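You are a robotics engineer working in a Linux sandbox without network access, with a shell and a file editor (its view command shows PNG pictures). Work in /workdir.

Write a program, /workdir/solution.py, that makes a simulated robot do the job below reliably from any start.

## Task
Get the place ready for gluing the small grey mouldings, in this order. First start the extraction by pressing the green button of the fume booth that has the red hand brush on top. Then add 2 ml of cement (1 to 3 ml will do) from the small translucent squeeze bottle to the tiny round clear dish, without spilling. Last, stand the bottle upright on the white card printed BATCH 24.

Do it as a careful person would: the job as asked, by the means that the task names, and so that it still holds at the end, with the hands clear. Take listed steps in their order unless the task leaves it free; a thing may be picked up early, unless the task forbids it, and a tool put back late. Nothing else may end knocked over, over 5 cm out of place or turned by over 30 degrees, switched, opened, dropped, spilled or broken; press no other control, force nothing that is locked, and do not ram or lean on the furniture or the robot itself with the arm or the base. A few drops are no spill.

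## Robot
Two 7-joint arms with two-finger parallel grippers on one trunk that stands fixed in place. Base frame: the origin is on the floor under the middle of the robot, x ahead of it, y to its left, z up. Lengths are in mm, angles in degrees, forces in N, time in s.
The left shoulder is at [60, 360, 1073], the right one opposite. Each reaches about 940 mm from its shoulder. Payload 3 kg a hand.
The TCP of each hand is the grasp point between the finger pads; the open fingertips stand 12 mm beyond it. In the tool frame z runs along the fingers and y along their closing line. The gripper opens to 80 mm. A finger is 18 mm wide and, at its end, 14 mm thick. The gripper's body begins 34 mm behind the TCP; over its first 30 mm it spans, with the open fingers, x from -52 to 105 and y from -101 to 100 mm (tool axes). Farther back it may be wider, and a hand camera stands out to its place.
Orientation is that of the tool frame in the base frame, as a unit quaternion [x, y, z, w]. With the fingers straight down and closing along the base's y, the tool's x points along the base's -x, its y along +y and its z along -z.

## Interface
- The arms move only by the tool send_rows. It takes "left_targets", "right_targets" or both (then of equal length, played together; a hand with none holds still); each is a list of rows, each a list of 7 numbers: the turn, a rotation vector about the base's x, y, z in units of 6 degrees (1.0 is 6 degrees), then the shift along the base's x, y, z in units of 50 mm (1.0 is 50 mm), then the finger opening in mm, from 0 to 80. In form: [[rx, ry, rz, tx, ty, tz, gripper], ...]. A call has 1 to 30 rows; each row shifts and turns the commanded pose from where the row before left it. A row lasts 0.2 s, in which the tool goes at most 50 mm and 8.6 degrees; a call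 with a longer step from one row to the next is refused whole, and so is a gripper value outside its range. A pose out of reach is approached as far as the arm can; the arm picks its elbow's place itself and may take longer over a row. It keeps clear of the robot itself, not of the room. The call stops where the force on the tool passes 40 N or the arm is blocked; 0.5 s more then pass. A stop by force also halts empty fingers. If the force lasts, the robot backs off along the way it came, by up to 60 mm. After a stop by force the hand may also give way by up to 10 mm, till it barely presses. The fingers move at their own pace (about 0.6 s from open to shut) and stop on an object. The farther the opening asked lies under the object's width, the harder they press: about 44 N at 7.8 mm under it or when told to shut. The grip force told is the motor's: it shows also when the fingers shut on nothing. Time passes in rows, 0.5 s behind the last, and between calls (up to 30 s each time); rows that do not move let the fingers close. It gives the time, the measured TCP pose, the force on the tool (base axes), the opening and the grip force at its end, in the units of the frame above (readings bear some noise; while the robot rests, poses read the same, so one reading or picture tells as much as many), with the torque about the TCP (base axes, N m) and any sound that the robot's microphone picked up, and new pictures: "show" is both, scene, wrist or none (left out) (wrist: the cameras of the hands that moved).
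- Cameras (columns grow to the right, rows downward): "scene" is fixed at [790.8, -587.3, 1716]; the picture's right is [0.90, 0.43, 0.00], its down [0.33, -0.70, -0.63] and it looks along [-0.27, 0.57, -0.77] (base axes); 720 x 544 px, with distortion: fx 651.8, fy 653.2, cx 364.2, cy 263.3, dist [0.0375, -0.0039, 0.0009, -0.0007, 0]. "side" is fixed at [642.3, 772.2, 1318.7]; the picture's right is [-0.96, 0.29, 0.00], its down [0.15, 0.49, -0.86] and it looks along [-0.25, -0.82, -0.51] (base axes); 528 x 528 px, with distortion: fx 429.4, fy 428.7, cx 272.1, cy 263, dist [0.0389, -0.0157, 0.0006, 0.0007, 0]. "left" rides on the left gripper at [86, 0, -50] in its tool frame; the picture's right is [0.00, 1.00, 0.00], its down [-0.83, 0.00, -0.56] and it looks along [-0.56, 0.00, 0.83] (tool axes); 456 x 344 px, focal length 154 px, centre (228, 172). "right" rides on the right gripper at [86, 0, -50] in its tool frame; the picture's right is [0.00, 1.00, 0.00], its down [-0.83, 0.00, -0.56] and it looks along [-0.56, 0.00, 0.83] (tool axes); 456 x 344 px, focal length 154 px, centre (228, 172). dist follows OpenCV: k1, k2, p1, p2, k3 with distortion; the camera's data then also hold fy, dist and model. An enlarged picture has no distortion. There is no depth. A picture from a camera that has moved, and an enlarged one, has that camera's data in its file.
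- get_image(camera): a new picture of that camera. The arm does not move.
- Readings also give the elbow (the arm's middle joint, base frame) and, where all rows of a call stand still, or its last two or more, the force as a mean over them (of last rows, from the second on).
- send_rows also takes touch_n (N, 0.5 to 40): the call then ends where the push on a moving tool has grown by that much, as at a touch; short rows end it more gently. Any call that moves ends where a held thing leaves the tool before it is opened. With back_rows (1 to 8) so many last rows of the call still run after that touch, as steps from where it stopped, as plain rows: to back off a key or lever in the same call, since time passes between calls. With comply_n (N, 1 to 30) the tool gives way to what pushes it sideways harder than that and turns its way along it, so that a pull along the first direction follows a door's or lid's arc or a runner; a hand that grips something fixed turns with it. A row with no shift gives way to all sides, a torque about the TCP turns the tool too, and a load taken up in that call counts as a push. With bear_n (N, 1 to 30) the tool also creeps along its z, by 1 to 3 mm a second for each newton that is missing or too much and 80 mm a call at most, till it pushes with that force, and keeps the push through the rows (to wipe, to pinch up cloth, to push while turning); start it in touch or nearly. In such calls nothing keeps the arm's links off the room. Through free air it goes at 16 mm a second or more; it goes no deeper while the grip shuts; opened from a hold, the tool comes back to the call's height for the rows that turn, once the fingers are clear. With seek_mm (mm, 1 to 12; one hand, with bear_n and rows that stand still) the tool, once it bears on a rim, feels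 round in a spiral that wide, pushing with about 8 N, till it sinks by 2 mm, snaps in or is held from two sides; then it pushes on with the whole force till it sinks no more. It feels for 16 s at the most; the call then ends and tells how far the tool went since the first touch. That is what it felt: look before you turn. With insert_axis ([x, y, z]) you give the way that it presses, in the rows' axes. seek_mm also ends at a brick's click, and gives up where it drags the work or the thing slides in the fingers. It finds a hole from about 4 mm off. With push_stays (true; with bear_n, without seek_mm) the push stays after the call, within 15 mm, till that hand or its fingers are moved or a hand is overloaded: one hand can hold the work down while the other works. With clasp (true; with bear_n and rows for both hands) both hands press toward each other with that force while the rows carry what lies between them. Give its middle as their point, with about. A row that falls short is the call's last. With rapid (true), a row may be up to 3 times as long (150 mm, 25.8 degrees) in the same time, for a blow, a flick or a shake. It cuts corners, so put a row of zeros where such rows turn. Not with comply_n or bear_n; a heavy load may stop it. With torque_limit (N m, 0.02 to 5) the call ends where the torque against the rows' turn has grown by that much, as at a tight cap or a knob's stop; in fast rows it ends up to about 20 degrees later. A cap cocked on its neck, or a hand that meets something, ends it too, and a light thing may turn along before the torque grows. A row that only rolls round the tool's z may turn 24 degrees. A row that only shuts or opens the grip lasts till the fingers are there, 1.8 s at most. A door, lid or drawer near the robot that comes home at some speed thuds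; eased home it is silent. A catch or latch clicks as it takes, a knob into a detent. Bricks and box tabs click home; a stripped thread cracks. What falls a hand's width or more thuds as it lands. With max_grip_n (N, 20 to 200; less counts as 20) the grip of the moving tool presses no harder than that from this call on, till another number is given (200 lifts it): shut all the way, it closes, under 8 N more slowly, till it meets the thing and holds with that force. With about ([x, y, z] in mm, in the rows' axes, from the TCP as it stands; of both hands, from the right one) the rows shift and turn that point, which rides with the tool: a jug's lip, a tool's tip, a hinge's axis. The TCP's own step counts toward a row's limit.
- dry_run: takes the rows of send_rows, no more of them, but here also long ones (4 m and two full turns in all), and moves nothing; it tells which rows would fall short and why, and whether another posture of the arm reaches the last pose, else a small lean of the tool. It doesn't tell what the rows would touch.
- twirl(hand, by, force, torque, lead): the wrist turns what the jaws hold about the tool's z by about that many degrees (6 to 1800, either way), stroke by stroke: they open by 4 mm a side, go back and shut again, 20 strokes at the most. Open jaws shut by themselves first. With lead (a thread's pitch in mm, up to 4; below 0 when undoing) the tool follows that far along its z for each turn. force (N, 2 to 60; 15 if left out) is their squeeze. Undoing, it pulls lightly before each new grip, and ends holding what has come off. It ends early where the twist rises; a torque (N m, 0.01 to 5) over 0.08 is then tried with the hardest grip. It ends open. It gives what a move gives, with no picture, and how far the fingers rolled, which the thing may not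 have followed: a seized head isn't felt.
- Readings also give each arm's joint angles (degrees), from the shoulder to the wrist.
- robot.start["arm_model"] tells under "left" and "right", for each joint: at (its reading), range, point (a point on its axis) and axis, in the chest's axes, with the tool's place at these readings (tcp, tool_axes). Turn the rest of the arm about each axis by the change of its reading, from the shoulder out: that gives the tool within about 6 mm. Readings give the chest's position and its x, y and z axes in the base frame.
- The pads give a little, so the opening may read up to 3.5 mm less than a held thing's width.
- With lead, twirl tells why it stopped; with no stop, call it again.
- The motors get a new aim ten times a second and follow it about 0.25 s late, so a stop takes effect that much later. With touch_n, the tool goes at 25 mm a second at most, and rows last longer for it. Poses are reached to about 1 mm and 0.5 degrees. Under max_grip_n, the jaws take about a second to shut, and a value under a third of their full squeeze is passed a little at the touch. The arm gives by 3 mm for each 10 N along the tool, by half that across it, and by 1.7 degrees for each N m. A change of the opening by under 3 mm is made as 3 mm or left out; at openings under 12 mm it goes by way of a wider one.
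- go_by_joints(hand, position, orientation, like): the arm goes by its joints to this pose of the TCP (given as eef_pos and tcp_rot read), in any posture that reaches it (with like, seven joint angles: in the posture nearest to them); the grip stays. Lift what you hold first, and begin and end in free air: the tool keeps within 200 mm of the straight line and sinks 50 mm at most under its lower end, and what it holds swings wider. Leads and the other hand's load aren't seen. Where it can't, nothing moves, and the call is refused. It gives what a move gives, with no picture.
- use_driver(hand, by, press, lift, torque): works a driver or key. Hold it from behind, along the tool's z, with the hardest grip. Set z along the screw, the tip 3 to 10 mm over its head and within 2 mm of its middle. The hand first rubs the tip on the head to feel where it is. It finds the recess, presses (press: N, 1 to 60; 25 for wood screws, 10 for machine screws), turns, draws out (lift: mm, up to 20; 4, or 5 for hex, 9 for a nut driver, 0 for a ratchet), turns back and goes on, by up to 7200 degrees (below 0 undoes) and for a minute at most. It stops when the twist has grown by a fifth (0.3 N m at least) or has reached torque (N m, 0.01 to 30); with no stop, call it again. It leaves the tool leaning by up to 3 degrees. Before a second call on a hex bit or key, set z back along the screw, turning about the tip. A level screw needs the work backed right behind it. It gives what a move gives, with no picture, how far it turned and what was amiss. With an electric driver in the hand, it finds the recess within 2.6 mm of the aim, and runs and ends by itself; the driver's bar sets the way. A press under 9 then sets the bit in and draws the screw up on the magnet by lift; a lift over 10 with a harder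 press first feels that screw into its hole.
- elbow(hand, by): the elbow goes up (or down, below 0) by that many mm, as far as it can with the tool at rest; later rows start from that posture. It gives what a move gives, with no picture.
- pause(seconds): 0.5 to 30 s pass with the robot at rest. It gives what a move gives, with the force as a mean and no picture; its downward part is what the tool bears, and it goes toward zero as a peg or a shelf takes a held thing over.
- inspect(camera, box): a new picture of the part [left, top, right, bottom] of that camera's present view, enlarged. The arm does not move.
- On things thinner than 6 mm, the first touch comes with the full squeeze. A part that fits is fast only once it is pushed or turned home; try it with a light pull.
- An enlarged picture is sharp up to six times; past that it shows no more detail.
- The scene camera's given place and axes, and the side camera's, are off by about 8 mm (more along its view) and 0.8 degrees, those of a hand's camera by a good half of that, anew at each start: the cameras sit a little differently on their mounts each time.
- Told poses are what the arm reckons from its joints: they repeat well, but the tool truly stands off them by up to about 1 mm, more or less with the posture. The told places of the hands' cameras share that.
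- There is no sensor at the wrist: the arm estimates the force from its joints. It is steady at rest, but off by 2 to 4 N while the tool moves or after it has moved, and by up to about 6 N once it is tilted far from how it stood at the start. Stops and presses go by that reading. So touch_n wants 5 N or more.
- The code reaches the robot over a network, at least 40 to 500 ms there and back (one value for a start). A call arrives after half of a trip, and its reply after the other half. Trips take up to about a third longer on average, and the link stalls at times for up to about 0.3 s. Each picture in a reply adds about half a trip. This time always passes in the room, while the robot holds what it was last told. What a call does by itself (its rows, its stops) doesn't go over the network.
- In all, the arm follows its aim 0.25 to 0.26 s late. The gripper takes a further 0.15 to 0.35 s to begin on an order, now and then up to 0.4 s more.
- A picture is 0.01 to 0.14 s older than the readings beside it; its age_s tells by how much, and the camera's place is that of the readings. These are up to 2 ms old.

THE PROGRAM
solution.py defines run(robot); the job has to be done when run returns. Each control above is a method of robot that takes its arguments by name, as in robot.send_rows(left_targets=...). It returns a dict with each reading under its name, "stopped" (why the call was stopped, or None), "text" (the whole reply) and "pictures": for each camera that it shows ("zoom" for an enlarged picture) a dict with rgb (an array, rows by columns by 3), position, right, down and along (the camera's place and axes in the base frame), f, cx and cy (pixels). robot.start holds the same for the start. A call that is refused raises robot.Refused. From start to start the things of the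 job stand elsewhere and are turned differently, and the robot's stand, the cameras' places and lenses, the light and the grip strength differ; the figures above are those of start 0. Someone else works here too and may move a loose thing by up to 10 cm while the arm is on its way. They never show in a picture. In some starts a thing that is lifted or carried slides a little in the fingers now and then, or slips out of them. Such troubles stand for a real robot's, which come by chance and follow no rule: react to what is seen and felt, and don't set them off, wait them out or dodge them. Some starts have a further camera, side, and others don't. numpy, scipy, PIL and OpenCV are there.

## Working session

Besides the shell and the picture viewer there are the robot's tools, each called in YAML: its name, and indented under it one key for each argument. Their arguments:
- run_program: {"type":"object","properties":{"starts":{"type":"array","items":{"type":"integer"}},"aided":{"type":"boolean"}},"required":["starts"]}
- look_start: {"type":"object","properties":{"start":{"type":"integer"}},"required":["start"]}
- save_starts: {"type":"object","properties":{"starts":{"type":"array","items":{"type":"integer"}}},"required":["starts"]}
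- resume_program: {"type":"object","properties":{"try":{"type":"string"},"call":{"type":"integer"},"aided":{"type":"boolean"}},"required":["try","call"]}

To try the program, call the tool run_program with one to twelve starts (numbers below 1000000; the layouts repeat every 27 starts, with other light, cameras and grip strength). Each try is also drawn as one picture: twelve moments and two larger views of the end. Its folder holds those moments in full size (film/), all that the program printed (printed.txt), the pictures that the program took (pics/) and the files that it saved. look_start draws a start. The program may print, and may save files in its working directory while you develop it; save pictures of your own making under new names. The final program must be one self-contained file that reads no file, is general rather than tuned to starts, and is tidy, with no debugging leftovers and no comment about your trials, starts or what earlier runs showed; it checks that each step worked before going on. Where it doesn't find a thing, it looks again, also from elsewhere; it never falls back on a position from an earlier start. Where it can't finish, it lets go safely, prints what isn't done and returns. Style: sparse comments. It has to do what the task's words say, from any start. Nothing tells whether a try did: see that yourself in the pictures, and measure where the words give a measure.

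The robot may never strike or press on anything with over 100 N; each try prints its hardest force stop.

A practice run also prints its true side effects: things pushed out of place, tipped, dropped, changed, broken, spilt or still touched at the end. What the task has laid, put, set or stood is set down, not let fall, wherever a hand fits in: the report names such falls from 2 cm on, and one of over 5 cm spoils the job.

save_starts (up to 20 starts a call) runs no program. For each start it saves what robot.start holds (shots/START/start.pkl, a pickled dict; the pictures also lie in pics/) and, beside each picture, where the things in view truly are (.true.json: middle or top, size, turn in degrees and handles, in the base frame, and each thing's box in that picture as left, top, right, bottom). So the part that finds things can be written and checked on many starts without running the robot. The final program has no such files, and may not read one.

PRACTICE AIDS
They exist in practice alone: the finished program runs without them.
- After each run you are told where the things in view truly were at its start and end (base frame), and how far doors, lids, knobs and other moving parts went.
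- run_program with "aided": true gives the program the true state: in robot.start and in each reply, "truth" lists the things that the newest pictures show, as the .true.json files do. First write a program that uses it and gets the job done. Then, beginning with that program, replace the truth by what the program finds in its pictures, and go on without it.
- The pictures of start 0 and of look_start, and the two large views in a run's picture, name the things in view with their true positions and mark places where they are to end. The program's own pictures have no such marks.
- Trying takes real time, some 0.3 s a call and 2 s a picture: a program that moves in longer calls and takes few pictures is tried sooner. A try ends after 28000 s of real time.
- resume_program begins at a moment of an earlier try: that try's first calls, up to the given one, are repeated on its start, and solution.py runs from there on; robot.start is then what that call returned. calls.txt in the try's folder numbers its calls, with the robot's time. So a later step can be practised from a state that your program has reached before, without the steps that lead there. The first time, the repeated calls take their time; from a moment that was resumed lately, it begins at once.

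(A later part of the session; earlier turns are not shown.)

View /workdir/view/a.png

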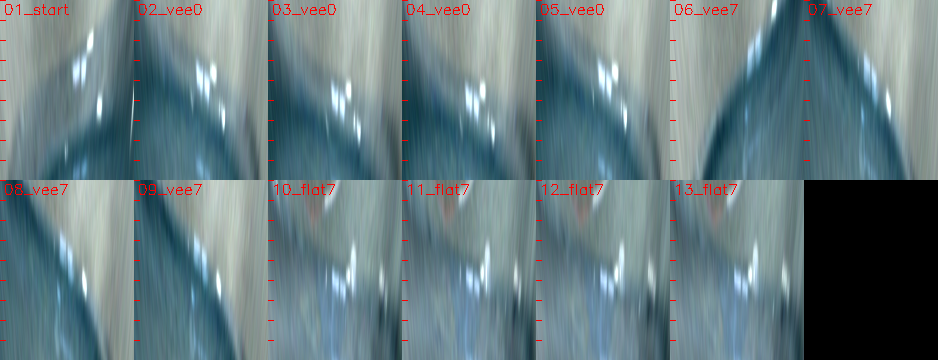

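```bash
cd /workdir && wc -l src/*.py && cat src/a_base.py src/b_motion.py src/c_camera.py
```

```text
   62 src/a_base.py
  229 src/b_motion.py
  152 src/c_camera.py
  178 src/d_find.py
  501 src/e_job.py
 1122 total
"""Start the booth's extraction, dose cement into the dish, stand the bottle on the card."""
from collections import namedtuple
from functools import partial

import cv2
import numpy as np
from scipy import ndimage, signal
from scipy.spatial.transform import Rotation

# Lengths in mm, angles in degrees. A pose is (x, y, z, heading, pitch): the heading points to the
# hand camera's side, and the pitch swings the fingers from straight down toward the heading.
BENCH = 750.0
UP = np.array([0.0, 0.0, 1.0])
GOOD_MARGIN, LEAST_MARGIN = 20.0, 4.0
OPEN, SHUT = 80.0, 0.0


class Failure(Exception):
    pass


class NoWay(Failure):
    pass


class Slipped(Failure):
    pass


class Slid(Failure):
    pass


def flat(heading):
    a = np.radians(heading)
    return np.stack([np.cos(a), np.sin(a), np.zeros_like(a)], -1)


def bearing(vector):
    return np.degrees(np.arctan2(vector[1], vector[0]))


def wrap(angle, period=360.0):
    return (angle + period / 2) % period - period / 2


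def on_bench(point, height=0.0):
    return np.array([point[0], point[1], BENCH + height])


def attitude(heading, pitch):
    ahead = flat(heading)
    c, s = np.cos(np.radians(pitch))[..., None], np.sin(np.radians(pitch))[..., None]
    return np.stack([c * ahead + s * UP, np.cross(ahead, UP), s * ahead - c * UP], -1)


def pose(point, heading, pitch):
    return np.array([*point, heading, pitch], float)


def gap(a, b):
    return float(np.hypot(a[0] - b[0], a[1] - b[1]))


class Chain:
    """Kinematics of one arm, for many postures at once."""

    def __init__(self, start, side):
        model = start["arm_model"][side]
        chest, axes = np.array(start["chest position"]), np.array(start["chest axes"])
        self.zero = np.array(model["at"])
        self.limits = np.array(model["range"])
        self.points = np.array(model["point"]) @ axes + chest
        self.axes = np.array(model["axis"]) @ axes
        self.tcp = np.array(model["tcp"]) @ axes + chest
        self.tool = Rotation.from_matrix((np.array(model["tool_axes"]) @ axes).T).as_matrix()

    def forward(self, joints):
        turn, shift = np.tile(np.eye(3), (len(joints), 1, 1)), 0.0
        points, axes = [], []
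        for point, axis, angle in zip(self.points, self.axes, np.radians(joints - self.zero).T):
            points.append(turn @ point + shift)
            axes.append(turn @ axis)
            turn = turn @ Rotation.from_rotvec(np.outer(angle, axis)).as_matrix()
            shift = points[-1] - turn @ point
        return turn @ self.tcp + shift, turn @ self.tool, np.stack(points, 1), np.stack(axes, 1)

    def track(self, joints, poses):
        """Least-motion step to the poses; gives the joints, their places and the miss in mm."""
        wanted = attitude(poses[:, 3], poses[:, 4])
        for _ in range(3):
            tcp, tool, points, axes = self.forward(joints)
            twist = Rotation.from_matrix(wanted @ tool.transpose(0, 2, 1)).as_rotvec()
            miss = np.hstack([(poses[:, :3] - tcp) / 300, twist])
            jac = np.concatenate([np.cross(axes, tcp[:, None] - points) / 300, axes], 2)
            push = np.linalg.solve(jac.transpose(0, 2, 1) @ jac + 1e-4 * np.eye(6), miss[..., None])
            joints = joints + np.degrees(jac @ push)[..., 0]
        return joints, points, 300 * np.linalg.norm(miss, axis=1)


class Obstacles:
    """What stands about, as footprints with a top and a bottom height over the bench."""
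    CELL, CORNER, SHAPE = 3.0, np.array([-300.0, -1200.0]), (530, 800)

    def __init__(self):
        self.layers = {}
        self.cells = np.moveaxis(np.indices(self.SHAPE), 0, -1) * self.CELL + self.CORNER

    def put(self, name, mask, top, bottom=-BENCH):
        self.layers.pop(name, None)
        if mask.any():
            self.layers[name] = (ndimage.distance_transform_edt(~mask) * self.CELL, top, bottom)

    def disc(self, centre, radius):
        return np.linalg.norm(self.cells - centre[:2], axis=-1) <= radius

    def index(self, points):
        index = np.rint((points[..., :2] - self.CORNER) / self.CELL).astype(int)
        return tuple(np.moveaxis(np.clip(index, 0, np.array(self.SHAPE) - 1), -1, 0))

    def distance(self, points, names):
        return np.min([self.layers[name][0][self.index(points)] for name in names if name in self.layers], 0)

    def clearance(self, points, radii, skip=()):
        """Least gap to anything; heights are known better than outlines, so they count threefold."""
        i, j = self.index(points)
        height = points[..., 2] - BENCH
        free = 3 * (height - radii)
        for name, (distance, top, bottom) in self.layers.items():
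            if name not in skip:
                over = np.maximum(height - top, bottom - height)
                apart = np.hypot(distance[i, j], np.maximum(over, 0))
                free = np.minimum(free, np.maximum(apart - radii, 3 * (over - radii)))
        return free.min(-1)


# Outline of the hand in tool axes, as balls (x, y, z, radius).
HAND = np.array(
    [(x, y, z, 0) for x in (-10, 10) for y in (-56, -34, 34, 56) for z in (12, -15)]
    + [(x, y, z, 0) for x in (-32, 32) for y in range(-100, 101, 25) for z in (-36, -70, -100)]
    + [(x, y, z, 0) for x, z in ((-52, -43), (-52, -75), (101, -53), (112, -72), (78, -42))
       for y in (-24, -8, 8, 24)]
    + [(-72, y, -110, 0) for y in (-60, -30, 0, 30, 60)]
    + [(0, 0, z, 52) for z in (-140, -180, -215)], float)


class Link:
    """The robot, with its latest readings."""

    def __init__(self, robot):
        self.robot, self.state = robot, dict(robot.start)

    def call(self, control, **arguments):
        try:
            reply = getattr(self.robot, control)(**arguments)
        except self.robot.Refused as refusal:
            raise Failure(f"the robot refused a call ({refusal})") from None
        self.state.update(reply)
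        return reply


class Arm:
    def __init__(self, link, side, obstacles):
        self.link, self.side, self.obstacles = link, side, obstacles
        self.chain = Chain(link.robot.start, side)
        self.shoulder = self.chain.points[0]
        self.opening, self.hold = OPEN, None
        self.camera = Camera(self)

    def read(self, name):
        return np.array(self.link.state[f"{self.side}_{name}"], float)

    @property
    def tool(self):
        return Rotation.from_quat(self.read("tcp_rot")).as_matrix()

    @property
    def pose(self):
        x, y, z = self.tool.T
        return pose(self.read("eef_pos"), bearing([-y[1], y[0]]), np.degrees(np.arctan2(x[2], -z[2])))

    def rate(self, routes, skip, skip_from):
        """Worst margin on each route: degrees to a joint's limit, or mm to an obstacle."""
        balls = np.vstack([HAND, self.hold.balls()]) if self.hold else HAND
        joints = np.tile(self.read("joint angles"), (len(routes), 1))
        worst = np.full(len(routes), GOOD_MARGIN)
        along = np.linspace(0, 1, 5)[:, None]
        low, high = self.chain.limits.T
        at = np.tile(self.pose, (len(routes), 1))
        for leg, goal in enumerate(routes.transpose(1, 0, 2)):
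            ignored = skip if leg >= skip_from else ()
            steps = int(np.max(np.abs(goal - at) / [15, 15, 15, 6, 6])) + 1
            for share in np.arange(1, steps + 1) / steps:
                live = worst > 0
                if not live.any():
                    return worst
                now = (at + share * (goal - at))[live]
                moved, points, miss = self.chain.track(joints[live], now)
                hand = now[:, None, :3] + balls[:, :3] @ attitude(now[:, 3], now[:, 4]).transpose(0, 2, 1)
                forearm = points[:, None, 4] * (1 - along) + points[:, None, 3] * along
                worst[live] = np.min([
                    worst[live], 30 - 10 * miss, 40 - np.abs(moved - joints[live]).max(1),
                    np.minimum(moved - low, high - moved).min(1),
                    self.obstacles.clearance(hand, balls[:, 3], ignored),
                    self.obstacles.clearance(forearm, 72.0, ignored)], 0)
                joints[live] = moved
            at = goal
        return worst

    def choose(self, plans, bonus=0.0, leads=None, skip=()):
        """The best of the plans (lists of poses) as (its index, the way there, its poses)."""
        here, routes, indices = self.pose, [], []
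        for index, plan in enumerate(np.array(plans, float)):
            for turns in (-720, -360, 0, 360, 720):
                turned = plan + [0, 0, 0, turns, 0]
                if abs(turned[0, 3] - here[3]) <= 270:
                    for lead in (leads or self.free_leads)(here, turned[0]):
                        routes.append([*lead, *turned])
                        indices.append(index)
        routes, count = np.array(routes), len(lead)
        margins = self.rate(routes, skip, count + 1)
        steps = np.abs(np.diff(routes, axis=1, prepend=np.tile(here, (len(routes), 1, 1))))
        effort = (steps / [150, 150, 150, 60, 60]).sum((1, 2))
        merit = margins - 0.6 * effort + np.broadcast_to(bonus, len(plans))[indices]
        best = np.argmax(np.where(margins > LEAST_MARGIN, merit, -np.inf))
        if margins[best] <= LEAST_MARGIN:
            raise NoWay("no safe way for the arm was found")
        return indices[best], routes[best, :count + 1], routes[best, count + 1:]

    def free_leads(self, start, goal):
        """Ways through free air: straight, over the top, or by way of an easy posture."""
        def raised(p, z, pitch):
            return pose([p[0], p[1], max(p[2], z)], p[3], pitch)
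        middle = (start + goal) / 2
        easy = pose(on_bench(self.shoulder, 330) + 420 * flat(bearing(middle[:3] - self.shoulder)), middle[3], 0)
        return [[start, start, goal],
                [raised(start, BENCH + 200, start[4]), raised(middle, BENCH + 200, middle[4]),
                 raised(goal, BENCH + 200, goal[4])],
                [raised(start, BENCH + 200, start[4]), raised(middle, BENCH + 280, 0),
                 raised(goal, BENCH + 200, goal[4])],
                [raised(start, BENCH + 200, start[4]), easy, raised(goal, BENCH + 200, goal[4])]]

    def reach(self, poses, **options):
        """Go to the best one of the poses, and give its index."""
        index, way, _ = self.choose([[p] for p in poses], **options)
        self.go(way)
        return index

    def send(self, rows, openings=None, **options):
        rows = np.c_[rows, np.full(len(rows), self.opening) if openings is None else openings]
        self.opening = rows[-1, -1]
        reply = self.link.call("send_rows", **{f"{self.side}_targets": rows.tolist()}, **options)
        if "left the tool" in (reply["stopped"] or ""):
            raise Slipped("the bottle slipped out of the fingers")
        if reply["stopped"] and "touch_n" not in options:
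            raise Failure(f"the arm was stopped ({reply['stopped']})")
        return reply

    def follow(self, path, **options):
        """Pass through the poses, one a row."""
        tools = np.concatenate([self.tool[None], attitude(path[:, 3], path[:, 4])])
        turns = Rotation.from_matrix(tools[1:] @ tools[:-1].transpose(0, 2, 1)).as_rotvec(degrees=True)
        shifts = np.diff(path[:, :3], axis=0, prepend=self.read("eef_pos")[None])
        reply = self.send(np.hstack([turns / 6, shifts / 50]), **options)
        twist = np.degrees(Rotation.from_matrix(self.tool @ tools[-1].T).magnitude())
        if not reply["stopped"] and (np.linalg.norm(self.read("eef_pos") - path[-1, :3]) > 7 or twist > 3):
            raise Failure("the arm fell short of its aim")
        return reply

    def path(self, route, step, turn):
        """Poses from here along the route, so many mm and degrees apart at most."""
        at, path = self.pose, []
        route = np.array(route, float)
        route[:, 3] -= 360 * round((route[0, 3] - at[3]) / 360)
        for goal in route:
            count = int(np.ceil(max(np.linalg.norm((goal - at)[:3]) / step, np.hypot(*(goal - at)[3:]) / turn) - 0.01))
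            path += [at + (goal - at) * k / count for k in range(1, count + 1)]
            at = goal
        return np.array(path or [at])

    def go(self, route, step=40.0, turn=7.0, **options):
        path = self.path(route, step, turn)
        for part in np.array_split(path, -(-len(path) // 30)):
            reply = self.follow(part, **options)
            if reply["stopped"]:
                break
        return reply

    def fingers(self, opening, rows=4, **options):
        self.send(np.zeros((rows, 6)), np.full(rows, opening), **options)
        return float(self.read("grip_force"))


class View:
    """A hand camera's picture, with the camera's corrected place and axes."""

    def __init__(self, rgb, f, centre, position, axes):
        self.rgb, self.f, self.centre, self.position, self.axes = rgb, f, centre, position, axes
        self.hide_hand = True

    def reframed(self, origin, frame, hide_hand=True):
        """The same view in a world where the frame stands on the bench."""
        view = View(self.rgb, self.f, self.centre, (self.position - origin) @ frame + BENCH * UP, self.axes @ frame)
        view.hide_hand = hide_hand
        return view

    def project(self, points):
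        local = (points - self.position) @ self.axes.T
        return self.centre + self.f * local[..., :2] / np.maximum(local[..., 2:], 1e-3)

    def ray(self, pixels):
        local = (np.asarray(pixels, float) - self.centre) / self.f
        ray = local @ self.axes[:2] + self.axes[2]
        return ray / np.linalg.norm(ray, axis=-1, keepdims=True)

    def hit(self, pixels, z):
        ray = self.ray(pixels)
        return self.position + ray * (z - self.position[2]) / ray[..., 2:]

    def sample(self, points):
        """The colours at a grid of points, and which of them are in view and clear of the hand."""
        pixels = self.project(points).astype(np.float32)
        inside = np.all((pixels > 0) & (pixels < np.array(self.rgb.shape[1::-1]) - 1), -1)
        spacings = np.linalg.norm(np.diff(pixels, axis=1), axis=-1)[inside[:, 1:]]
        blur = np.clip(0.45 * np.median(spacings), 0.3, 6) if spacings.size else 1.0
        smooth = cv2.GaussianBlur(self.rgb.astype(np.float32), None, blur)
        colours = cv2.remap(smooth, pixels[..., 0], pixels[..., 1], cv2.INTER_LINEAR, borderMode=cv2.BORDER_REPLICATE)
        across, down = np.moveaxis((pixels - self.centre) / self.f, -1, 0)
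        hand = (down > 0.25) & ((np.abs(across) > 0.28) | (down > 0.85))
        return colours, inside & ~(hand & self.hide_hand)


def slopes(colours):
    """The colours' relative change along the grid's two axes, as one complex number a channel."""
    image = np.log(colours + 10)
    first, second = (ndimage.gaussian_filter(image, (1, 1, 0), order) for order in ((1, 0, 0), (0, 1, 0)))
    return first + 1j * second


def peak(scores):
    """The highest score and its place in the grid, between the cells."""
    cell = np.unravel_index(np.argmax(scores), scores.shape)
    place = np.array(cell, float)
    for axis, line in enumerate((scores[:, cell[1]], scores[cell[0]])):
        if 0 < cell[axis] < len(line) - 1:
            before, top, after = line[cell[axis] - 1:cell[axis] + 2]
            place[axis] += 0.5 * (before - after) / min(before - 2 * top + after, -1e-9)
    return scores[cell], place


# An open finger's pad as the camera sees it: mm across and down from the TCP, square to the sight.
PAD = np.array([(39.6, -12.8), (50.5, -12.9), (54.7, 0.7), (45.9, 8.6), (38.2, 8.6), (36.9, 3.1),
                (37.8, 1.4), (36.0, -0.8), (35.7, -4.6), (36.7, -8.5), (38.7, -9.8), (38.4, -11.2)])


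def mount_shift(view, tcp, tool):
    """How far the camera sits off its told place, in tool axes, by the open pads; None if unsure."""
    step, told = 0.25, view.position
    plane = np.array([tool[:, 1], np.cross(tcp - told, tool[:, 1]) / np.linalg.norm(tcp - told)])
    middle = PAD.mean(0)
    shape = cv2.fillPoly(np.zeros((121, 121), np.uint8), [np.int32(16 * ((PAD - middle) / step + 60))], 255, cv2.LINE_AA, 4)
    outline = slopes(300.0 - shape.T[..., None])[..., 0]
    outline /= np.abs(outline).sum()
    offsets = (np.moveaxis(np.indices((241, 241)), 0, -1) - 120) * step
    for _ in range(4):
        seen, scores = [], []
        for side in ([-1, 1], [1, 1]):
            edges = slopes(view.sample(tcp + (middle + offsets) * side @ plane)[0]).mean(-1)
            edges /= np.abs(edges) + 0.02
            score, cell = peak(signal.correlate(edges, outline, "same", "fft").real)
            seen.append((middle + (cell - 120) * step) * side)
            scores.append(score)
        scale = (seen[1][0] - seen[0][0]) / (2 * middle[0])
        view.position = tcp + middle[1] * plane[1] - (tcp + np.mean(seen, 0) @ plane - view.position) / scale
    shift = (view.position - told) @ tool
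    sure = min(scores) > 0.3 and abs(seen[0][1] - seen[1][1]) < 2.5 and np.linalg.norm(shift) < 25
    return shift if sure else None


class Camera:
    def __init__(self, arm):
        self.arm = arm
        self.whole = arm.link.robot.start["pictures"][arm.side]
        self.offset = (self.whole["position"] - arm.read("eef_pos")) @ arm.tool
        self.axes = np.array([self.whole[k] for k in ("right", "down", "along")]) @ arm.tool

    def view(self, picture):
        tool, centre = self.arm.tool, np.array([picture["cx"], picture["cy"]]) - 0.5
        return View(picture["rgb"], picture["f"], centre, self.arm.read("eef_pos") + tool @ self.offset, self.axes @ tool.T)

    def calibrate(self):
        """Correct the camera's place on the hand, if the open pads stand out from what is behind them."""
        tcp, tool = self.arm.read("eef_pos"), self.arm.tool
        shift = mount_shift(self.look([tcp - 75 * tool[:, 1], tcp + 75 * tool[:, 1]]), tcp, tool)
        if shift is not None:
            self.offset = self.offset + shift
        return shift is not None

    def enlarge(self, box):
        box = [int(round(v)) for v in box]
        return self.view(self.arm.link.call("inspect", camera=self.arm.side, box=box)["pictures"]["zoom"])

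    def look(self, points=None):
        """A picture: the whole view, or the part round the points, enlarged."""
        side = self.arm.side
        if points is None:
            return self.view(self.arm.link.call("get_image", camera=side)["pictures"][side])
        size = np.array(self.whole["rgb"].shape[1::-1])
        pixels = np.clip(self.view(self.whole).project(np.asarray(points)), 0, size)
        low, high = pixels.min(0), pixels.max(0)
        half = size / 2 * np.clip(np.max((high - low) / size), 1 / 6, 1)
        middle = np.clip((low + high) / 2, half, size - half)
        return self.enlarge([*(middle - half), *(middle + half)])

    def panorama(self):
        """The view ahead of the fingers, put together from four threefold enlargements."""
        whole = self.view(self.whole)
        width, height = np.array(whole.rgb.shape[1::-1]) / 3
        size = int(6 * width - 24), int(6 * height - 24)
        f, centre = 3 * whole.f, 3 * (whole.centre - [width / 2 + 4, 1])
        canvas = np.zeros((*size[::-1], 3), np.float32)
        for top in (0, height - 4):
            for left in (width / 2 + 2, 3 * width / 2 - 2):
                tile = self.enlarge([left, top, left + width, top + height])
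                warp = np.c_[np.eye(2) * f / tile.f, centre - tile.centre * f / tile.f]
                part = cv2.warpAffine(tile.rgb + np.float32(1), warp, size, flags=cv2.INTER_CUBIC)
                filled = ndimage.binary_erosion(part.any(2), iterations=4, border_value=1)
                shared = filled & canvas.any(2)
                gain = np.median(canvas[shared] / np.maximum(part[shared], 1), 0) if shared.any() else 1.0
                canvas[filled] = part[filled] * gain
        canvas *= 150 / np.median(canvas)
        return View(np.clip(canvas, 0, 255).astype(np.uint8), f, centre, whole.position, whole.axes)

    def stance(self, target, distance, heading, pitch, lean=17.0):
        """The pose that has the target that far from the camera, so many degrees off the tool's z."""
        sight = attitude(heading, pitch - lean)[:, 2]
        return pose(target - distance * sight - attitude(heading, pitch) @ self.offset, heading, pitch)


def around(centre, reach, low=0.0, high=0.0):
    """Points that bound an upright cylinder on the bench."""
    ring = on_bench(centre) + reach * flat(np.arange(0.0, 360.0, 30.0))
    return np.vstack([ring + low * UP, ring + high * UP])
```

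```bash
cd /workdir && cat src/e_job.py
```

```text
GRIPS = ((66.0, 38.0), (63.0, 41.0))  # the hand's pitch, and the TCP's height on the bottle
CARRY, FIRM = 20.0, 20.0  # the foot's height on the way; the grip's force
LOOK_TILT, POUR_SHORT = 38.0, 10.0
# The bottle's tilt and its tip's height: on the way in over the dish, and row by row through a dip.
LEAD_IN = ((LOOK_TILT, 97), (55, 83), (70, 64), (80, 50))
DIP = ((87, 41), (94, 32), (100.5, 25), (106, 21), (106, 20), (106, 19), (106, 18.5), (106, 18.5), (106, 18.5),
       (106, 19.5), (100.5, 26), (94, 33), (87, 41), LEAD_IN[-1])
SQUEEZE_ROW, ML_PER_NEWTON = 4, 0.12
DOSE, CROWDED_DOSE = 1.9, 1.45  # mouldings in the dish leave less room
HEADINGS = np.arange(0.0, 360.0, 15.0)
STANCES = [(heading, tilt) for heading in HEADINGS for tilt in (0, 5, 10, 20)]
STANCE_BONUS = [-1.5 * tilt for _, tilt in STANCES]


class Hold:
    """How the bottle sits in the hand: the pitch at which it is upright, and its foot in tool axes."""

    def __init__(self, pitch, foot):
        self.pitch, self.foot = pitch, foot
        self.axes = attitude(0.0, pitch)
        self.tip = foot + BOTTLE_TIP * self.axes[2]

    def pose(self, point, heading, tilt=0.0, along=0.0):
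        """The hand's pose that has the bottle's axis, so far above its foot, at the point."""
        pitch = self.pitch - tilt
        return pose(point - attitude(heading, pitch) @ (self.foot + along * self.axes[2]), heading, pitch)

    def place(self, arm):
        return arm.read("eef_pos") + arm.tool @ self.foot

    def balls(self):
        ring = flat(np.arange(0.0, 360.0, 45.0))
        points = np.vstack([radius * ring + height * UP for height, radius in BOTTLE_RINGS])
        return np.c_[self.foot + points @ self.axes, np.zeros(len(points))]

    def measured(self, arm):
        """The hold as the camera shows it now; None if it shows no bottle."""
        tcp, tool = arm.read("eef_pos"), arm.tool
        view = arm.camera.look(tcp + 1.2 * self.balls()[:, :3] @ tool.T)
        found = find_held(view.reframed(self.place(arm), tool @ self.axes.T, hide_hand=False))
        if found is None:
            return None
        tip, shoulder = (self.foot + (point - BENCH * UP) @ self.axes for point in found)
        axis = (tip - shoulder) * [1, 0, 1]
        axis /= np.linalg.norm(axis)
        return Hold(np.degrees(np.arctan2(axis[0], -axis[2])), tip - BOTTLE_TIP * axis)

    def shift_to(self, other):
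        return max(np.linalg.norm(other.foot - self.foot), np.linalg.norm(other.tip - self.tip))


class Pump:
    """Easing the grip lets air into the bottle, and shutting it drives cement out by the force's rise."""
    HIGHEST_EASED, MOST_RISE = 14.0, 10.0  # the gripper ignores a smaller stroke; a larger one overshoots the dish

    def __init__(self, arm):
        self.arm, self.stiffness = arm, 5.5
        self.width, self.firm = float(arm.read("opening")), float(arm.read("grip_force"))

    def ease(self, ml):
        """Ease the grip for the first of the fewest equal strokes that give so much, and give its force."""
        total = ml / ML_PER_NEWTON
        wanted = min(self.firm - total / np.ceil(total / self.MOST_RISE), self.HIGHEST_EASED - 1)
        for tolerance in (1.9, 1.9, 2.2, 2.6, 3.0, 3.5):
            depth = wanted / self.stiffness
            eased = self.arm.fingers(self.width - depth, 5)
            if abs(eased - wanted) < tolerance and eased < self.HIGHEST_EASED:
                return eased
            self.stiffness *= np.clip(eased / wanted, 0.6, 1.5) ** 0.75
            self.firm = self.arm.fingers(SHUT, 6)
        raise Slid("the grip could not be eased")


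def grasp_route(point, heading, pitch, height):
    grip = on_bench(point, height)
    return [pose(grip - back * flat(heading) + up * UP, heading, pitch) for back, up in ((100, 40), (36, 22), (0, 0))]


def dip_route(hold, dish, heading, lift, side=1):
    """Nozzle down and up again. It circles meanwhile, as cement may run on from a nozzle that stands still."""
    angles = side * np.radians(60) * (np.arange(len(DIP)) - SQUEEZE_ROW)
    tips = (dish - (POUR_SHORT + 2.5 * np.cos(angles))[:, None] * flat(heading)
            + 4.5 * np.sin(angles)[:, None] * flat(heading + 90))
    return np.array([hold.pose(tip + (height + lift) * UP, heading, tilt, BOTTLE_TIP) for tip, (tilt, height) in zip(tips, DIP)])


def pour_route(hold, dish, come, heading, lift):
    """From upright before the dish, by a half tilt for a last look, to the nozzle over it, still dry."""
    aim = dish - POUR_SHORT * flat(heading)
    return [hold.pose(dish - 85 * flat(come) + CARRY * UP, come),
            hold.pose(dish - 45 * flat(come) + 99 * UP, come, LOOK_TILT, BOTTLE_TIP),
            *(hold.pose(aim + (height + lift * (tilt > 60)) * UP, heading, tilt, BOTTLE_TIP) for tilt, height in LEAD_IN)]


def set_route(hold, point, heading, tilt):
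    """From before the point to just over it; a bottle that leans a little rights itself."""
    foot = point + BOTTLE_RADIUS * np.sin(np.radians(tilt)) * UP
    return [hold.pose(foot - back * flat(heading) + up * UP, heading, tilt) for back, up in ((80, CARRY), (0, CARRY), (0, 5))]


def carry_leads(start, goal):
    """Ways with the bottle low over the bench: straight, swerving, or a little higher."""
    middle = (start + goal) / 2
    shifts = [np.zeros(3), 25 * UP] + [size * flat(a) for a in (0.0, 90.0, 180.0, 270.0) for size in (70, 150)]
    return [[middle + [*shift, 0, 0], goal] for shift in shifts]


class Job:
    def __init__(self, robot):
        self.link, self.obstacles = Link(robot), Obstacles()
        self.arms = [Arm(self.link, side, self.obstacles) for side in ("right", "left")]
        cells, shoulder = self.obstacles.cells, self.arms[1].shoulder
        self.obstacles.put("robot", (cells[..., 0] < shoulder[0] + 100) & (np.abs(cells[..., 1]) < shoulder[1] + 100), 390)
        self.obstacles.put("unseen", np.ones(Obstacles.SHAPE, bool), 90)
        self.arm, self.places = self.arms[0], {}
        self.button = self.facing = self.pump = self.taken = self.level = None
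        self.given, self.dose = 0.0, DOSE

    def rest(self, arm, turn=0.0, pitch=0.0):
        arm.reach([pose([400, np.copysign(470, arm.shoulder[1]), BENCH + 460], 180 + turn, pitch)])

    # The extraction

    def start_extraction(self):
        for arm in self.arms:
            self.calibrate(arm)
        self.find_booth()
        self.press_button()

    def calibrate(self, arm):
        for turn, pitch in ((0, -35), (30, -35), (-30, -25), (0, 0)):
            self.rest(arm, turn, pitch)
            if arm.camera.calibrate():
                return
        print(f"The {arm.side} hand's camera is used at its told place.")

    def booth_point(self, ahead, left, height=0.0):
        return on_bench(self.button + ahead * flat(self.facing) + left * flat(self.facing + 90), height)

    def booth_cells(self):
        return [(self.obstacles.cells - self.button[:2]) @ flat(self.facing + a)[:2] for a in (0, 90)]

    def map_booth(self):
        ahead, left = self.booth_cells()
        plan = (ahead > BOOTH_FRONT) & (left > BOOTH_SPAN[0]) & (left < BOOTH_SPAN[1])
        mouth = (ahead < 150) & (left > BOOTH_MOUTH[0]) & (left < BOOTH_MOUTH[1])
        self.obstacles.put("booth", plan & ~mouth, BOOTH_TOP)
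        self.obstacles.put("lintel", plan, BOOTH_TOP, BOOTH_LINTEL)
        self.obstacles.put("sill", plan, 24)

    def find_booth(self):
        right, left = self.arms
        for arm, turn in ((right, 0), (right, -55), (right, -25), (left, 0), (left, 55), (right, 30), (right, -85)):
            self.rest(arm, turn, -35)
            view = arm.camera.look()
            for self.button in find_buttons(view):
                self.facing = room_heading(view, bearing(self.button))
                if self.sight_button(arm, 60) and self.brush_on_top(arm):
                    return self.map_booth()
        raise Failure("no booth with a green button and a red brush on top was found")

    def sight_button(self, arm, reach):
        view = arm.camera.look([self.button + (STOP_ABOVE + reach) * UP, self.button - reach * UP])
        for point in find_buttons(view):
            if gap(point, self.button) < 2 * reach:
                self.button = point - BUTTON_DEPTH * flat(self.facing)
                return True
        return False

    def brush_on_top(self, arm):
        step = 2.0
        top = level_grid(self.booth_point(340, np.mean(BOOTH_SPAN)), 300, step, BOOTH_TOP + 50)
        colours, _ = arm.camera.look(top[::50, ::50].reshape(-1, 3)).sample(top)
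        return tints(colours)["red"].sum() * step ** 2 > 1500

    def press_button(self):
        self.arm = arm = min(self.arms, key=lambda a: gap(a.shoulder, self.button))
        inward, fingertip = flat(self.facing), np.array([6.0, 0.0, 12.0])

        def stroke(heading, pitch):
            touch = self.button - attitude(heading, pitch) @ fingertip
            return [pose(touch + shift, heading, pitch) for shift in (30 * UP - 95 * inward, -22 * inward, 4 * inward)]

        arm.fingers(SHUT)
        for force in (12, 16, 20):
            options = [(turn, pitch) for turn in (0, -10, 10, -20, 20) for pitch in (75, 69)]
            bonus = [-abs(turn) / 5 - (75 - pitch) / 3 for turn, pitch in options]
            _, way, _ = arm.choose([stroke(self.facing + turn, pitch) for turn, pitch in options], bonus, skip=("booth", "lintel"))
            arm.go(way)
            if not self.sight_button(arm, 40):
                self.find_booth()
                continue
            self.map_booth()
            back, near, home = stroke(*way[-1, 3:])
            arm.go([near], step=25)
            reply = arm.go([home + [*(12 * inward), 0, 0]], step=2, touch_n=force)
            arm.go([near, back], step=25)
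            if "click" in str(reply.get("heard")):
                arm.opening = OPEN
                return self.rest(arm)
        raise Failure("the green button did not click")

    # Finding the things on the bench

    def survey(self, stations):
        """Views down on the bench from places before the booth, given as (ahead, left)."""
        arm, views = self.arm, []
        options = [(turn, pitch) for turn in (0, -20, 20, -50, 50) for pitch in (17, 5)]
        for station in stations:
            target = self.booth_point(*station)
            try:
                arm.reach([arm.camera.stance(target, 450, self.facing + 180 + turn, pitch) for turn, pitch in options],
                          bonus=[-abs(turn) / 5 - (17 - pitch) / 3 for turn, pitch in options])
            except NoWay:
                continue
            views.append(arm.camera.panorama())
        return views

    def map_bench(self, views):
        def level(height):
            return np.dstack([self.obstacles.cells, np.full(Obstacles.SHAPE, BENCH + height)])

        ahead, left = self.booth_cells()
        known = (ahead > -80) & (left > BOOTH_MOUTH[0]) & (left < BOOTH_MOUTH[1])
        for name, tint, top in (("tray", "yellow", 28), ("bin", "blue", 85)):
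            samples = [view.sample(level(top)) for view in views]
            self.obstacles.put(name, hulls(np.any([tints(c)[tint] & seen for c, seen in samples], 0), 60), top)
        known |= np.any([seen for _, seen in samples], 0)
        self.obstacles.put("unseen", ~ndimage.binary_dilation(known, iterations=8), 90)
        self.obstacles.put("clutter", np.any([clutter(view, level(6)) for view in views], 0), 12)

    def guesses(self, name, views):
        """The likeliest places for the thing in the views, the best first."""
        kind, middle, reach = KINDS[name], self.booth_point(*BENCH_MIDDLE), 420
        grid = level_grid(middle, reach, kind.coarse)
        scores = np.array([kind.scorer(view, middle, reach, kind.coarse) for view in views])
        scores = (scores.max(0) + scores.sum(0) / np.maximum(sum(view.sample(grid)[1] for view in views), 1)) / 2
        scores[self.obstacles.distance(grid, ("tray", "bin", "sill", "bottle")) == 0] = 0
        for _ in range(kind.guesses):
            guess = grid[np.unravel_index(np.argmax(scores), scores.shape)]
            scores[np.linalg.norm(grid - guess, axis=-1) < kind.radius + 10] = 0
            yield guess

    def search(self, name, views=None):
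        """Find the thing anywhere on the bench: from high up, then close over each likely place."""
        arm, kind = self.arm, KINDS[name]
        self.forget(name)
        options = [(heading, pitch) for heading in HEADINGS[::2] for pitch in (30, 12)]
        for stations in STATIONS:
            views = views or self.survey(stations)
            for guess in self.guesses(name, views) if views else ():
                try:
                    arm.reach([arm.camera.stance(guess, 200 + kind.top, *option) for option in options])
                except NoWay:
                    continue
                if self.sight(name, guess):
                    return
            views = None
        raise Failure(f"the {name} was not found")

    def sight(self, name, near, base=0.0):
        """Look for the thing near a point, from where the hand is, and note its place."""
        kind = KINDS[name]
        view = self.arm.camera.look(around(near, kind.radius + 18, base, base + kind.top))
        score, place = best_place(kind.scorer, view.reframed(on_bench([0, 0], base), np.eye(3)), near, kind.radius + 45, kind.fine)
        if score > kind.least:
            self.places[name] = place
            if name == "dish" and crowded(view, place):
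                self.dose = CROWDED_DOSE
            self.obstacles.layers.pop("lost " + name, None)
            self.obstacles.put(name, self.obstacles.disc(place, kind.radius + 2) & (name != "card"), kind.top + 1)
        return score > kind.least

    def forget(self, name):
        """Rise clear of whatever stands on the bench, as the thing may be anywhere."""
        here = self.arm.pose
        self.obstacles.layers.pop(name, None)
        if here[2] < BENCH + 150:
            goals = [pose(on_bench(here, 150) - back * flat(self.facing), *here[3:]) for back in (0, 50, 100)]
            self.arm.reach(goals, bonus=[0, -5, -10], leads=lambda start, goal: [[(start + goal) / 2]])
        self.obstacles.put("lost " + name, np.ones(Obstacles.SHAPE, bool), KINDS[name].top + 3)

    def still_there(self, name, tolerance):
        """Whether the thing is seen where it was; if not, its new place is found."""
        expected = self.places[name]
        if not self.sight(name, expected):
            self.search(name)
            return False
        return gap(self.places[name], expected) <= tolerance

    # Handling the bottle

    def with_bottle(self, action):
        """Take the bottle if need be and do the action; after a slide or a slip, take it anew and go on."""
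        for _ in range(6):
            try:
                try:
                    if not self.arm.hold:
                        self.pick_up()
                    return action()
                except Slid:
                    self.stand_aside()
            except Slipped:
                self.let_go()
                self.search("bottle")
        raise Failure("the bottle kept slipping")

    def let_go(self):
        self.arm.hold = None
        self.arm.fingers(OPEN, 5)

    def check_hold(self, limit=7.0):
        """Note how the bottle sits in the hand, and see that it has not slid since it was taken."""
        arm = self.arm
        hold = arm.hold.measured(arm) or arm.hold.measured(arm)
        if hold is None:
            raise Slid("the bottle is not seen in the fingers")
        arm.hold = hold
        if self.taken.shift_to(hold) > limit or abs(arm.read("opening") - self.pump.width) > 2:
            raise Slid("the bottle moved in the fingers")

    def carry(self, way):
        """Follow the way in short legs, so that a bottle which has slid is not dragged far."""
        arm = self.arm
        path = arm.path(way, 20, 6)
        feet = np.vstack([arm.pose, path])
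        feet = feet[:, :3] + attitude(feet[:, 3], feet[:, 4]) @ arm.hold.foot
        travel = np.cumsum(np.linalg.norm(np.diff(feet, axis=0), axis=1))
        for leg in np.split(path, np.flatnonzero(np.diff(travel // 45)) + 1):
            arm.go(leg, step=25)
            self.check_hold()

    def pick_up(self):
        arm = self.arm
        grips = [(heading, *grip) for heading in HEADINGS for grip in GRIPS]
        bonus = [-8.0 * (grip[1:] != GRIPS[0]) for grip in grips]
        for _ in range(5):
            index, way, _ = arm.choose([grasp_route(self.places["bottle"], *grip) for grip in grips], bonus, skip=("bottle",))
            arm.go(way)
            if not self.still_there("bottle", 8):
                continue
            place = self.places["bottle"]
            route = grasp_route(place, way[-1, 3], *grips[index][1:])
            arm.go(route[1:], step=15)
            planned = Hold(route[-1][4], (place - arm.read("eef_pos")) @ arm.tool)
            seen = planned.measured(arm)
            if seen is None or planned.shift_to(seen) > 7:
                arm.go(route[1::-1], step=15)
                continue
            arm.hold = self.taken = seen
            self.obstacles.layers.pop("bottle")
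            arm.fingers(SHUT, 8, max_grip_n=FIRM)
            self.pump = Pump(arm)
            arm.go([arm.pose + [0, 0, CARRY, 0, 0]], step=10)
            return self.check_hold()
        raise Failure("the bottle could not be picked up")

    def stand_aside(self):
        """Stand the bottle where it has come down, or on the nearest bare spot back toward its old place."""
        arm = self.arm
        if arm.read("opening") < 12:
            raise Slipped("the fingers are empty")
        foot, home = arm.hold.place(arm), self.places["bottle"]
        tilt = arm.hold.pitch - arm.pose[4]
        if foot[2] < BENCH + 10 and abs(tilt) < 18:
            return self.lower(on_bench(foot), arm.pose[3], tilt)
        spots = np.linspace(on_bench(foot), home, 8)
        bare = self.obstacles.distance(spots, ("clutter", "dish", "tray", "bin", "sill")) > BOTTLE_RADIUS + 10
        spot = next((spot for spot in spots[bare] if gap(spot, self.places["card"]) > 100), home)
        index, way, _ = arm.choose([set_route(arm.hold, spot, *option)[1:] for option in STANCES], STANCE_BONUS, carry_leads, ["clutter"])
        arm.go(way, step=25, turn=6)
        self.lower(spot, way[-1, 3], STANCES[index][1])

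    def lower(self, point, heading, tilt):
        """Set the bottle down by touch, draw back, and see where it stands."""
        arm = self.arm
        for force in (7, 10, 14):
            arm.go([set_route(arm.hold, point, heading, tilt)[-1] - [0, 0, 7, 0, 0]], step=2, touch_n=force)
            arm.hold = arm.hold.measured(arm) or arm.hold
            if arm.pose[2] < set_route(arm.hold, point, heading, tilt)[-1][2]:
                break
        self.let_go()
        arm.go([arm.pose + [*(up * UP - back * flat(heading)), 0, 0] for back, up in ((36, 22), (100, 40))], step=15)
        if not self.sight("bottle", point, point[2] - BENCH):
            self.search("bottle")

    # The cement

    def add_cement(self):
        self.arm = min(self.arms, key=lambda a: gap(a.shoulder, self.booth_point(*BENCH_MIDDLE)))
        views = self.survey(STATIONS[0])
        if not views:
            raise Failure("the bench could not be looked over")
        self.map_bench(views)
        for name in KINDS:
            self.search(name, views)
        self.with_bottle(self.pour)

    def wanting(self):
        """The ml still to add; none once the dose is nearer than the smallest stroke."""
        return self.dose - self.given if self.given < self.dose - 0.35 else 0.0

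    def pour(self):
        arm = self.arm
        options = [(heading + swing, heading, lift) for heading in HEADINGS for swing in (0, -35, 35) for lift in (0, 7)]
        bonus = [-abs(come - heading) / 12 - lift for come, heading, lift in options]
        for _ in range(8):
            if not self.wanting():
                return
            hold, dish = arm.hold, self.places["dish"]
            plans = [[*pour_route(hold, dish, *option), *dip_route(hold, dish, *option[1:])[2:9]] for option in options]
            try:
                index, way, rest = arm.choose(plans, bonus, carry_leads)
            except NoWay:
                self.check_hold(limit=2.5)
                raise
            come, heading, lift = way[-1, 3], rest[-1, 3], options[index][2]
            self.carry(way)
            self.level = self.level or self.dish_level()
            arm.go(rest[:2], step=15, turn=5)
            self.check_hold()
            if hold.shift_to(arm.hold) > 4 or not self.still_there("dish", 6):
                continue
            route = pour_route(arm.hold, self.places["dish"], come, heading, lift)
            arm.go(route[2:], step=10, turn=4)
            self.squeeze(heading, lift)
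            arm.go(route[-2::-1], step=10, turn=5)
            self.check_level()
            self.check_hold()
        raise Failure(f"only about {self.given:.1f} ml were added")

    def squeeze(self, heading, lift):
        """Dip by dip: ease the grip with the nozzle dry, and shut it with the nozzle down."""
        arm, hold = self.arm, self.arm.hold
        for side in (1, -1, 1, -1):
            if not self.wanting():
                return
            eased = self.pump.ease(self.wanting())
            seen = hold.measured(arm)
            if seen is None or hold.shift_to(seen) > 5:
                arm.fingers(SHUT, 6)
                return
            path = dip_route(hold, self.places["dish"], heading, lift, side)
            arm.follow(path, openings=np.where(np.arange(len(path)) < SQUEEZE_ROW, arm.opening, SHUT))
            self.given += ML_PER_NEWTON * max(arm.read("grip_force") - eased, 0)

    def dish_level(self):
        dish = self.places["dish"]
        return cement_level(self.arm.camera.look(around(dish, DISH_RADIUS + 7, high=DISH_TOP)), dish)

    def check_level(self):
        """If the dish shows that it has got too little, one more stroke is due."""
        level = self.dish_level()
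        if self.dose == DOSE and self.level and level and level < DISH_TOP - 1.2 and not self.wanting():
            if (level - self.level) * np.pi * DISH_BORE ** 2 < 1000:
                self.dose = self.given + 0.8

    # The card

    def stand_bottle(self):
        for _ in range(3):
            self.with_bottle(self.set_on_card)
            if gap(self.places["bottle"], self.places["card"]) < 15:
                return self.rest(self.arm)
        raise Failure("the bottle did not stay on the middle of the card")

    def set_on_card(self):
        arm = self.arm
        for _ in range(5):
            plans = [set_route(arm.hold, self.places["card"] + CARD_TOP * UP, *option) for option in STANCES]
            index, way, _ = arm.choose(plans, STANCE_BONUS, carry_leads)
            hold = arm.hold
            self.carry(way)
            if hold.shift_to(arm.hold) < 4 and self.still_there("card", 8):
                stance = self.places["card"] + CARD_TOP * UP, way[-1, 3], STANCES[index][1]
                self.carry(set_route(arm.hold, *stance)[1:2])
                return self.lower(*stance)
        raise Failure("the card did not stay in its place")

    def give_up(self):
        """Stand the bottle down if it is held, let go, and take the hand away."""
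        for action in [self.stand_aside] * bool(self.arm.hold) + [self.let_go, partial(self.rest, self.arm)]:
            try:
                action()
            except Failure as failure:
                print(f"While clearing the hand: {failure}.")


def run(robot):
    job = Job(robot)
    steps = [("starting the extraction", job.start_extraction), ("adding the cement", job.add_cement),
             ("standing the bottle on the card", job.stand_bottle)]
    for index, (_, step) in enumerate(steps):
        try:
            step()
        except Failure as failure:
            print(f"Not done: {', '.join(name for name, _ in steps[index:])}; {failure}.")
            return job.give_up()
    print(f"Done: the extraction is on, about {job.given:.1f} ml were added, and the bottle stands on the card.")
```

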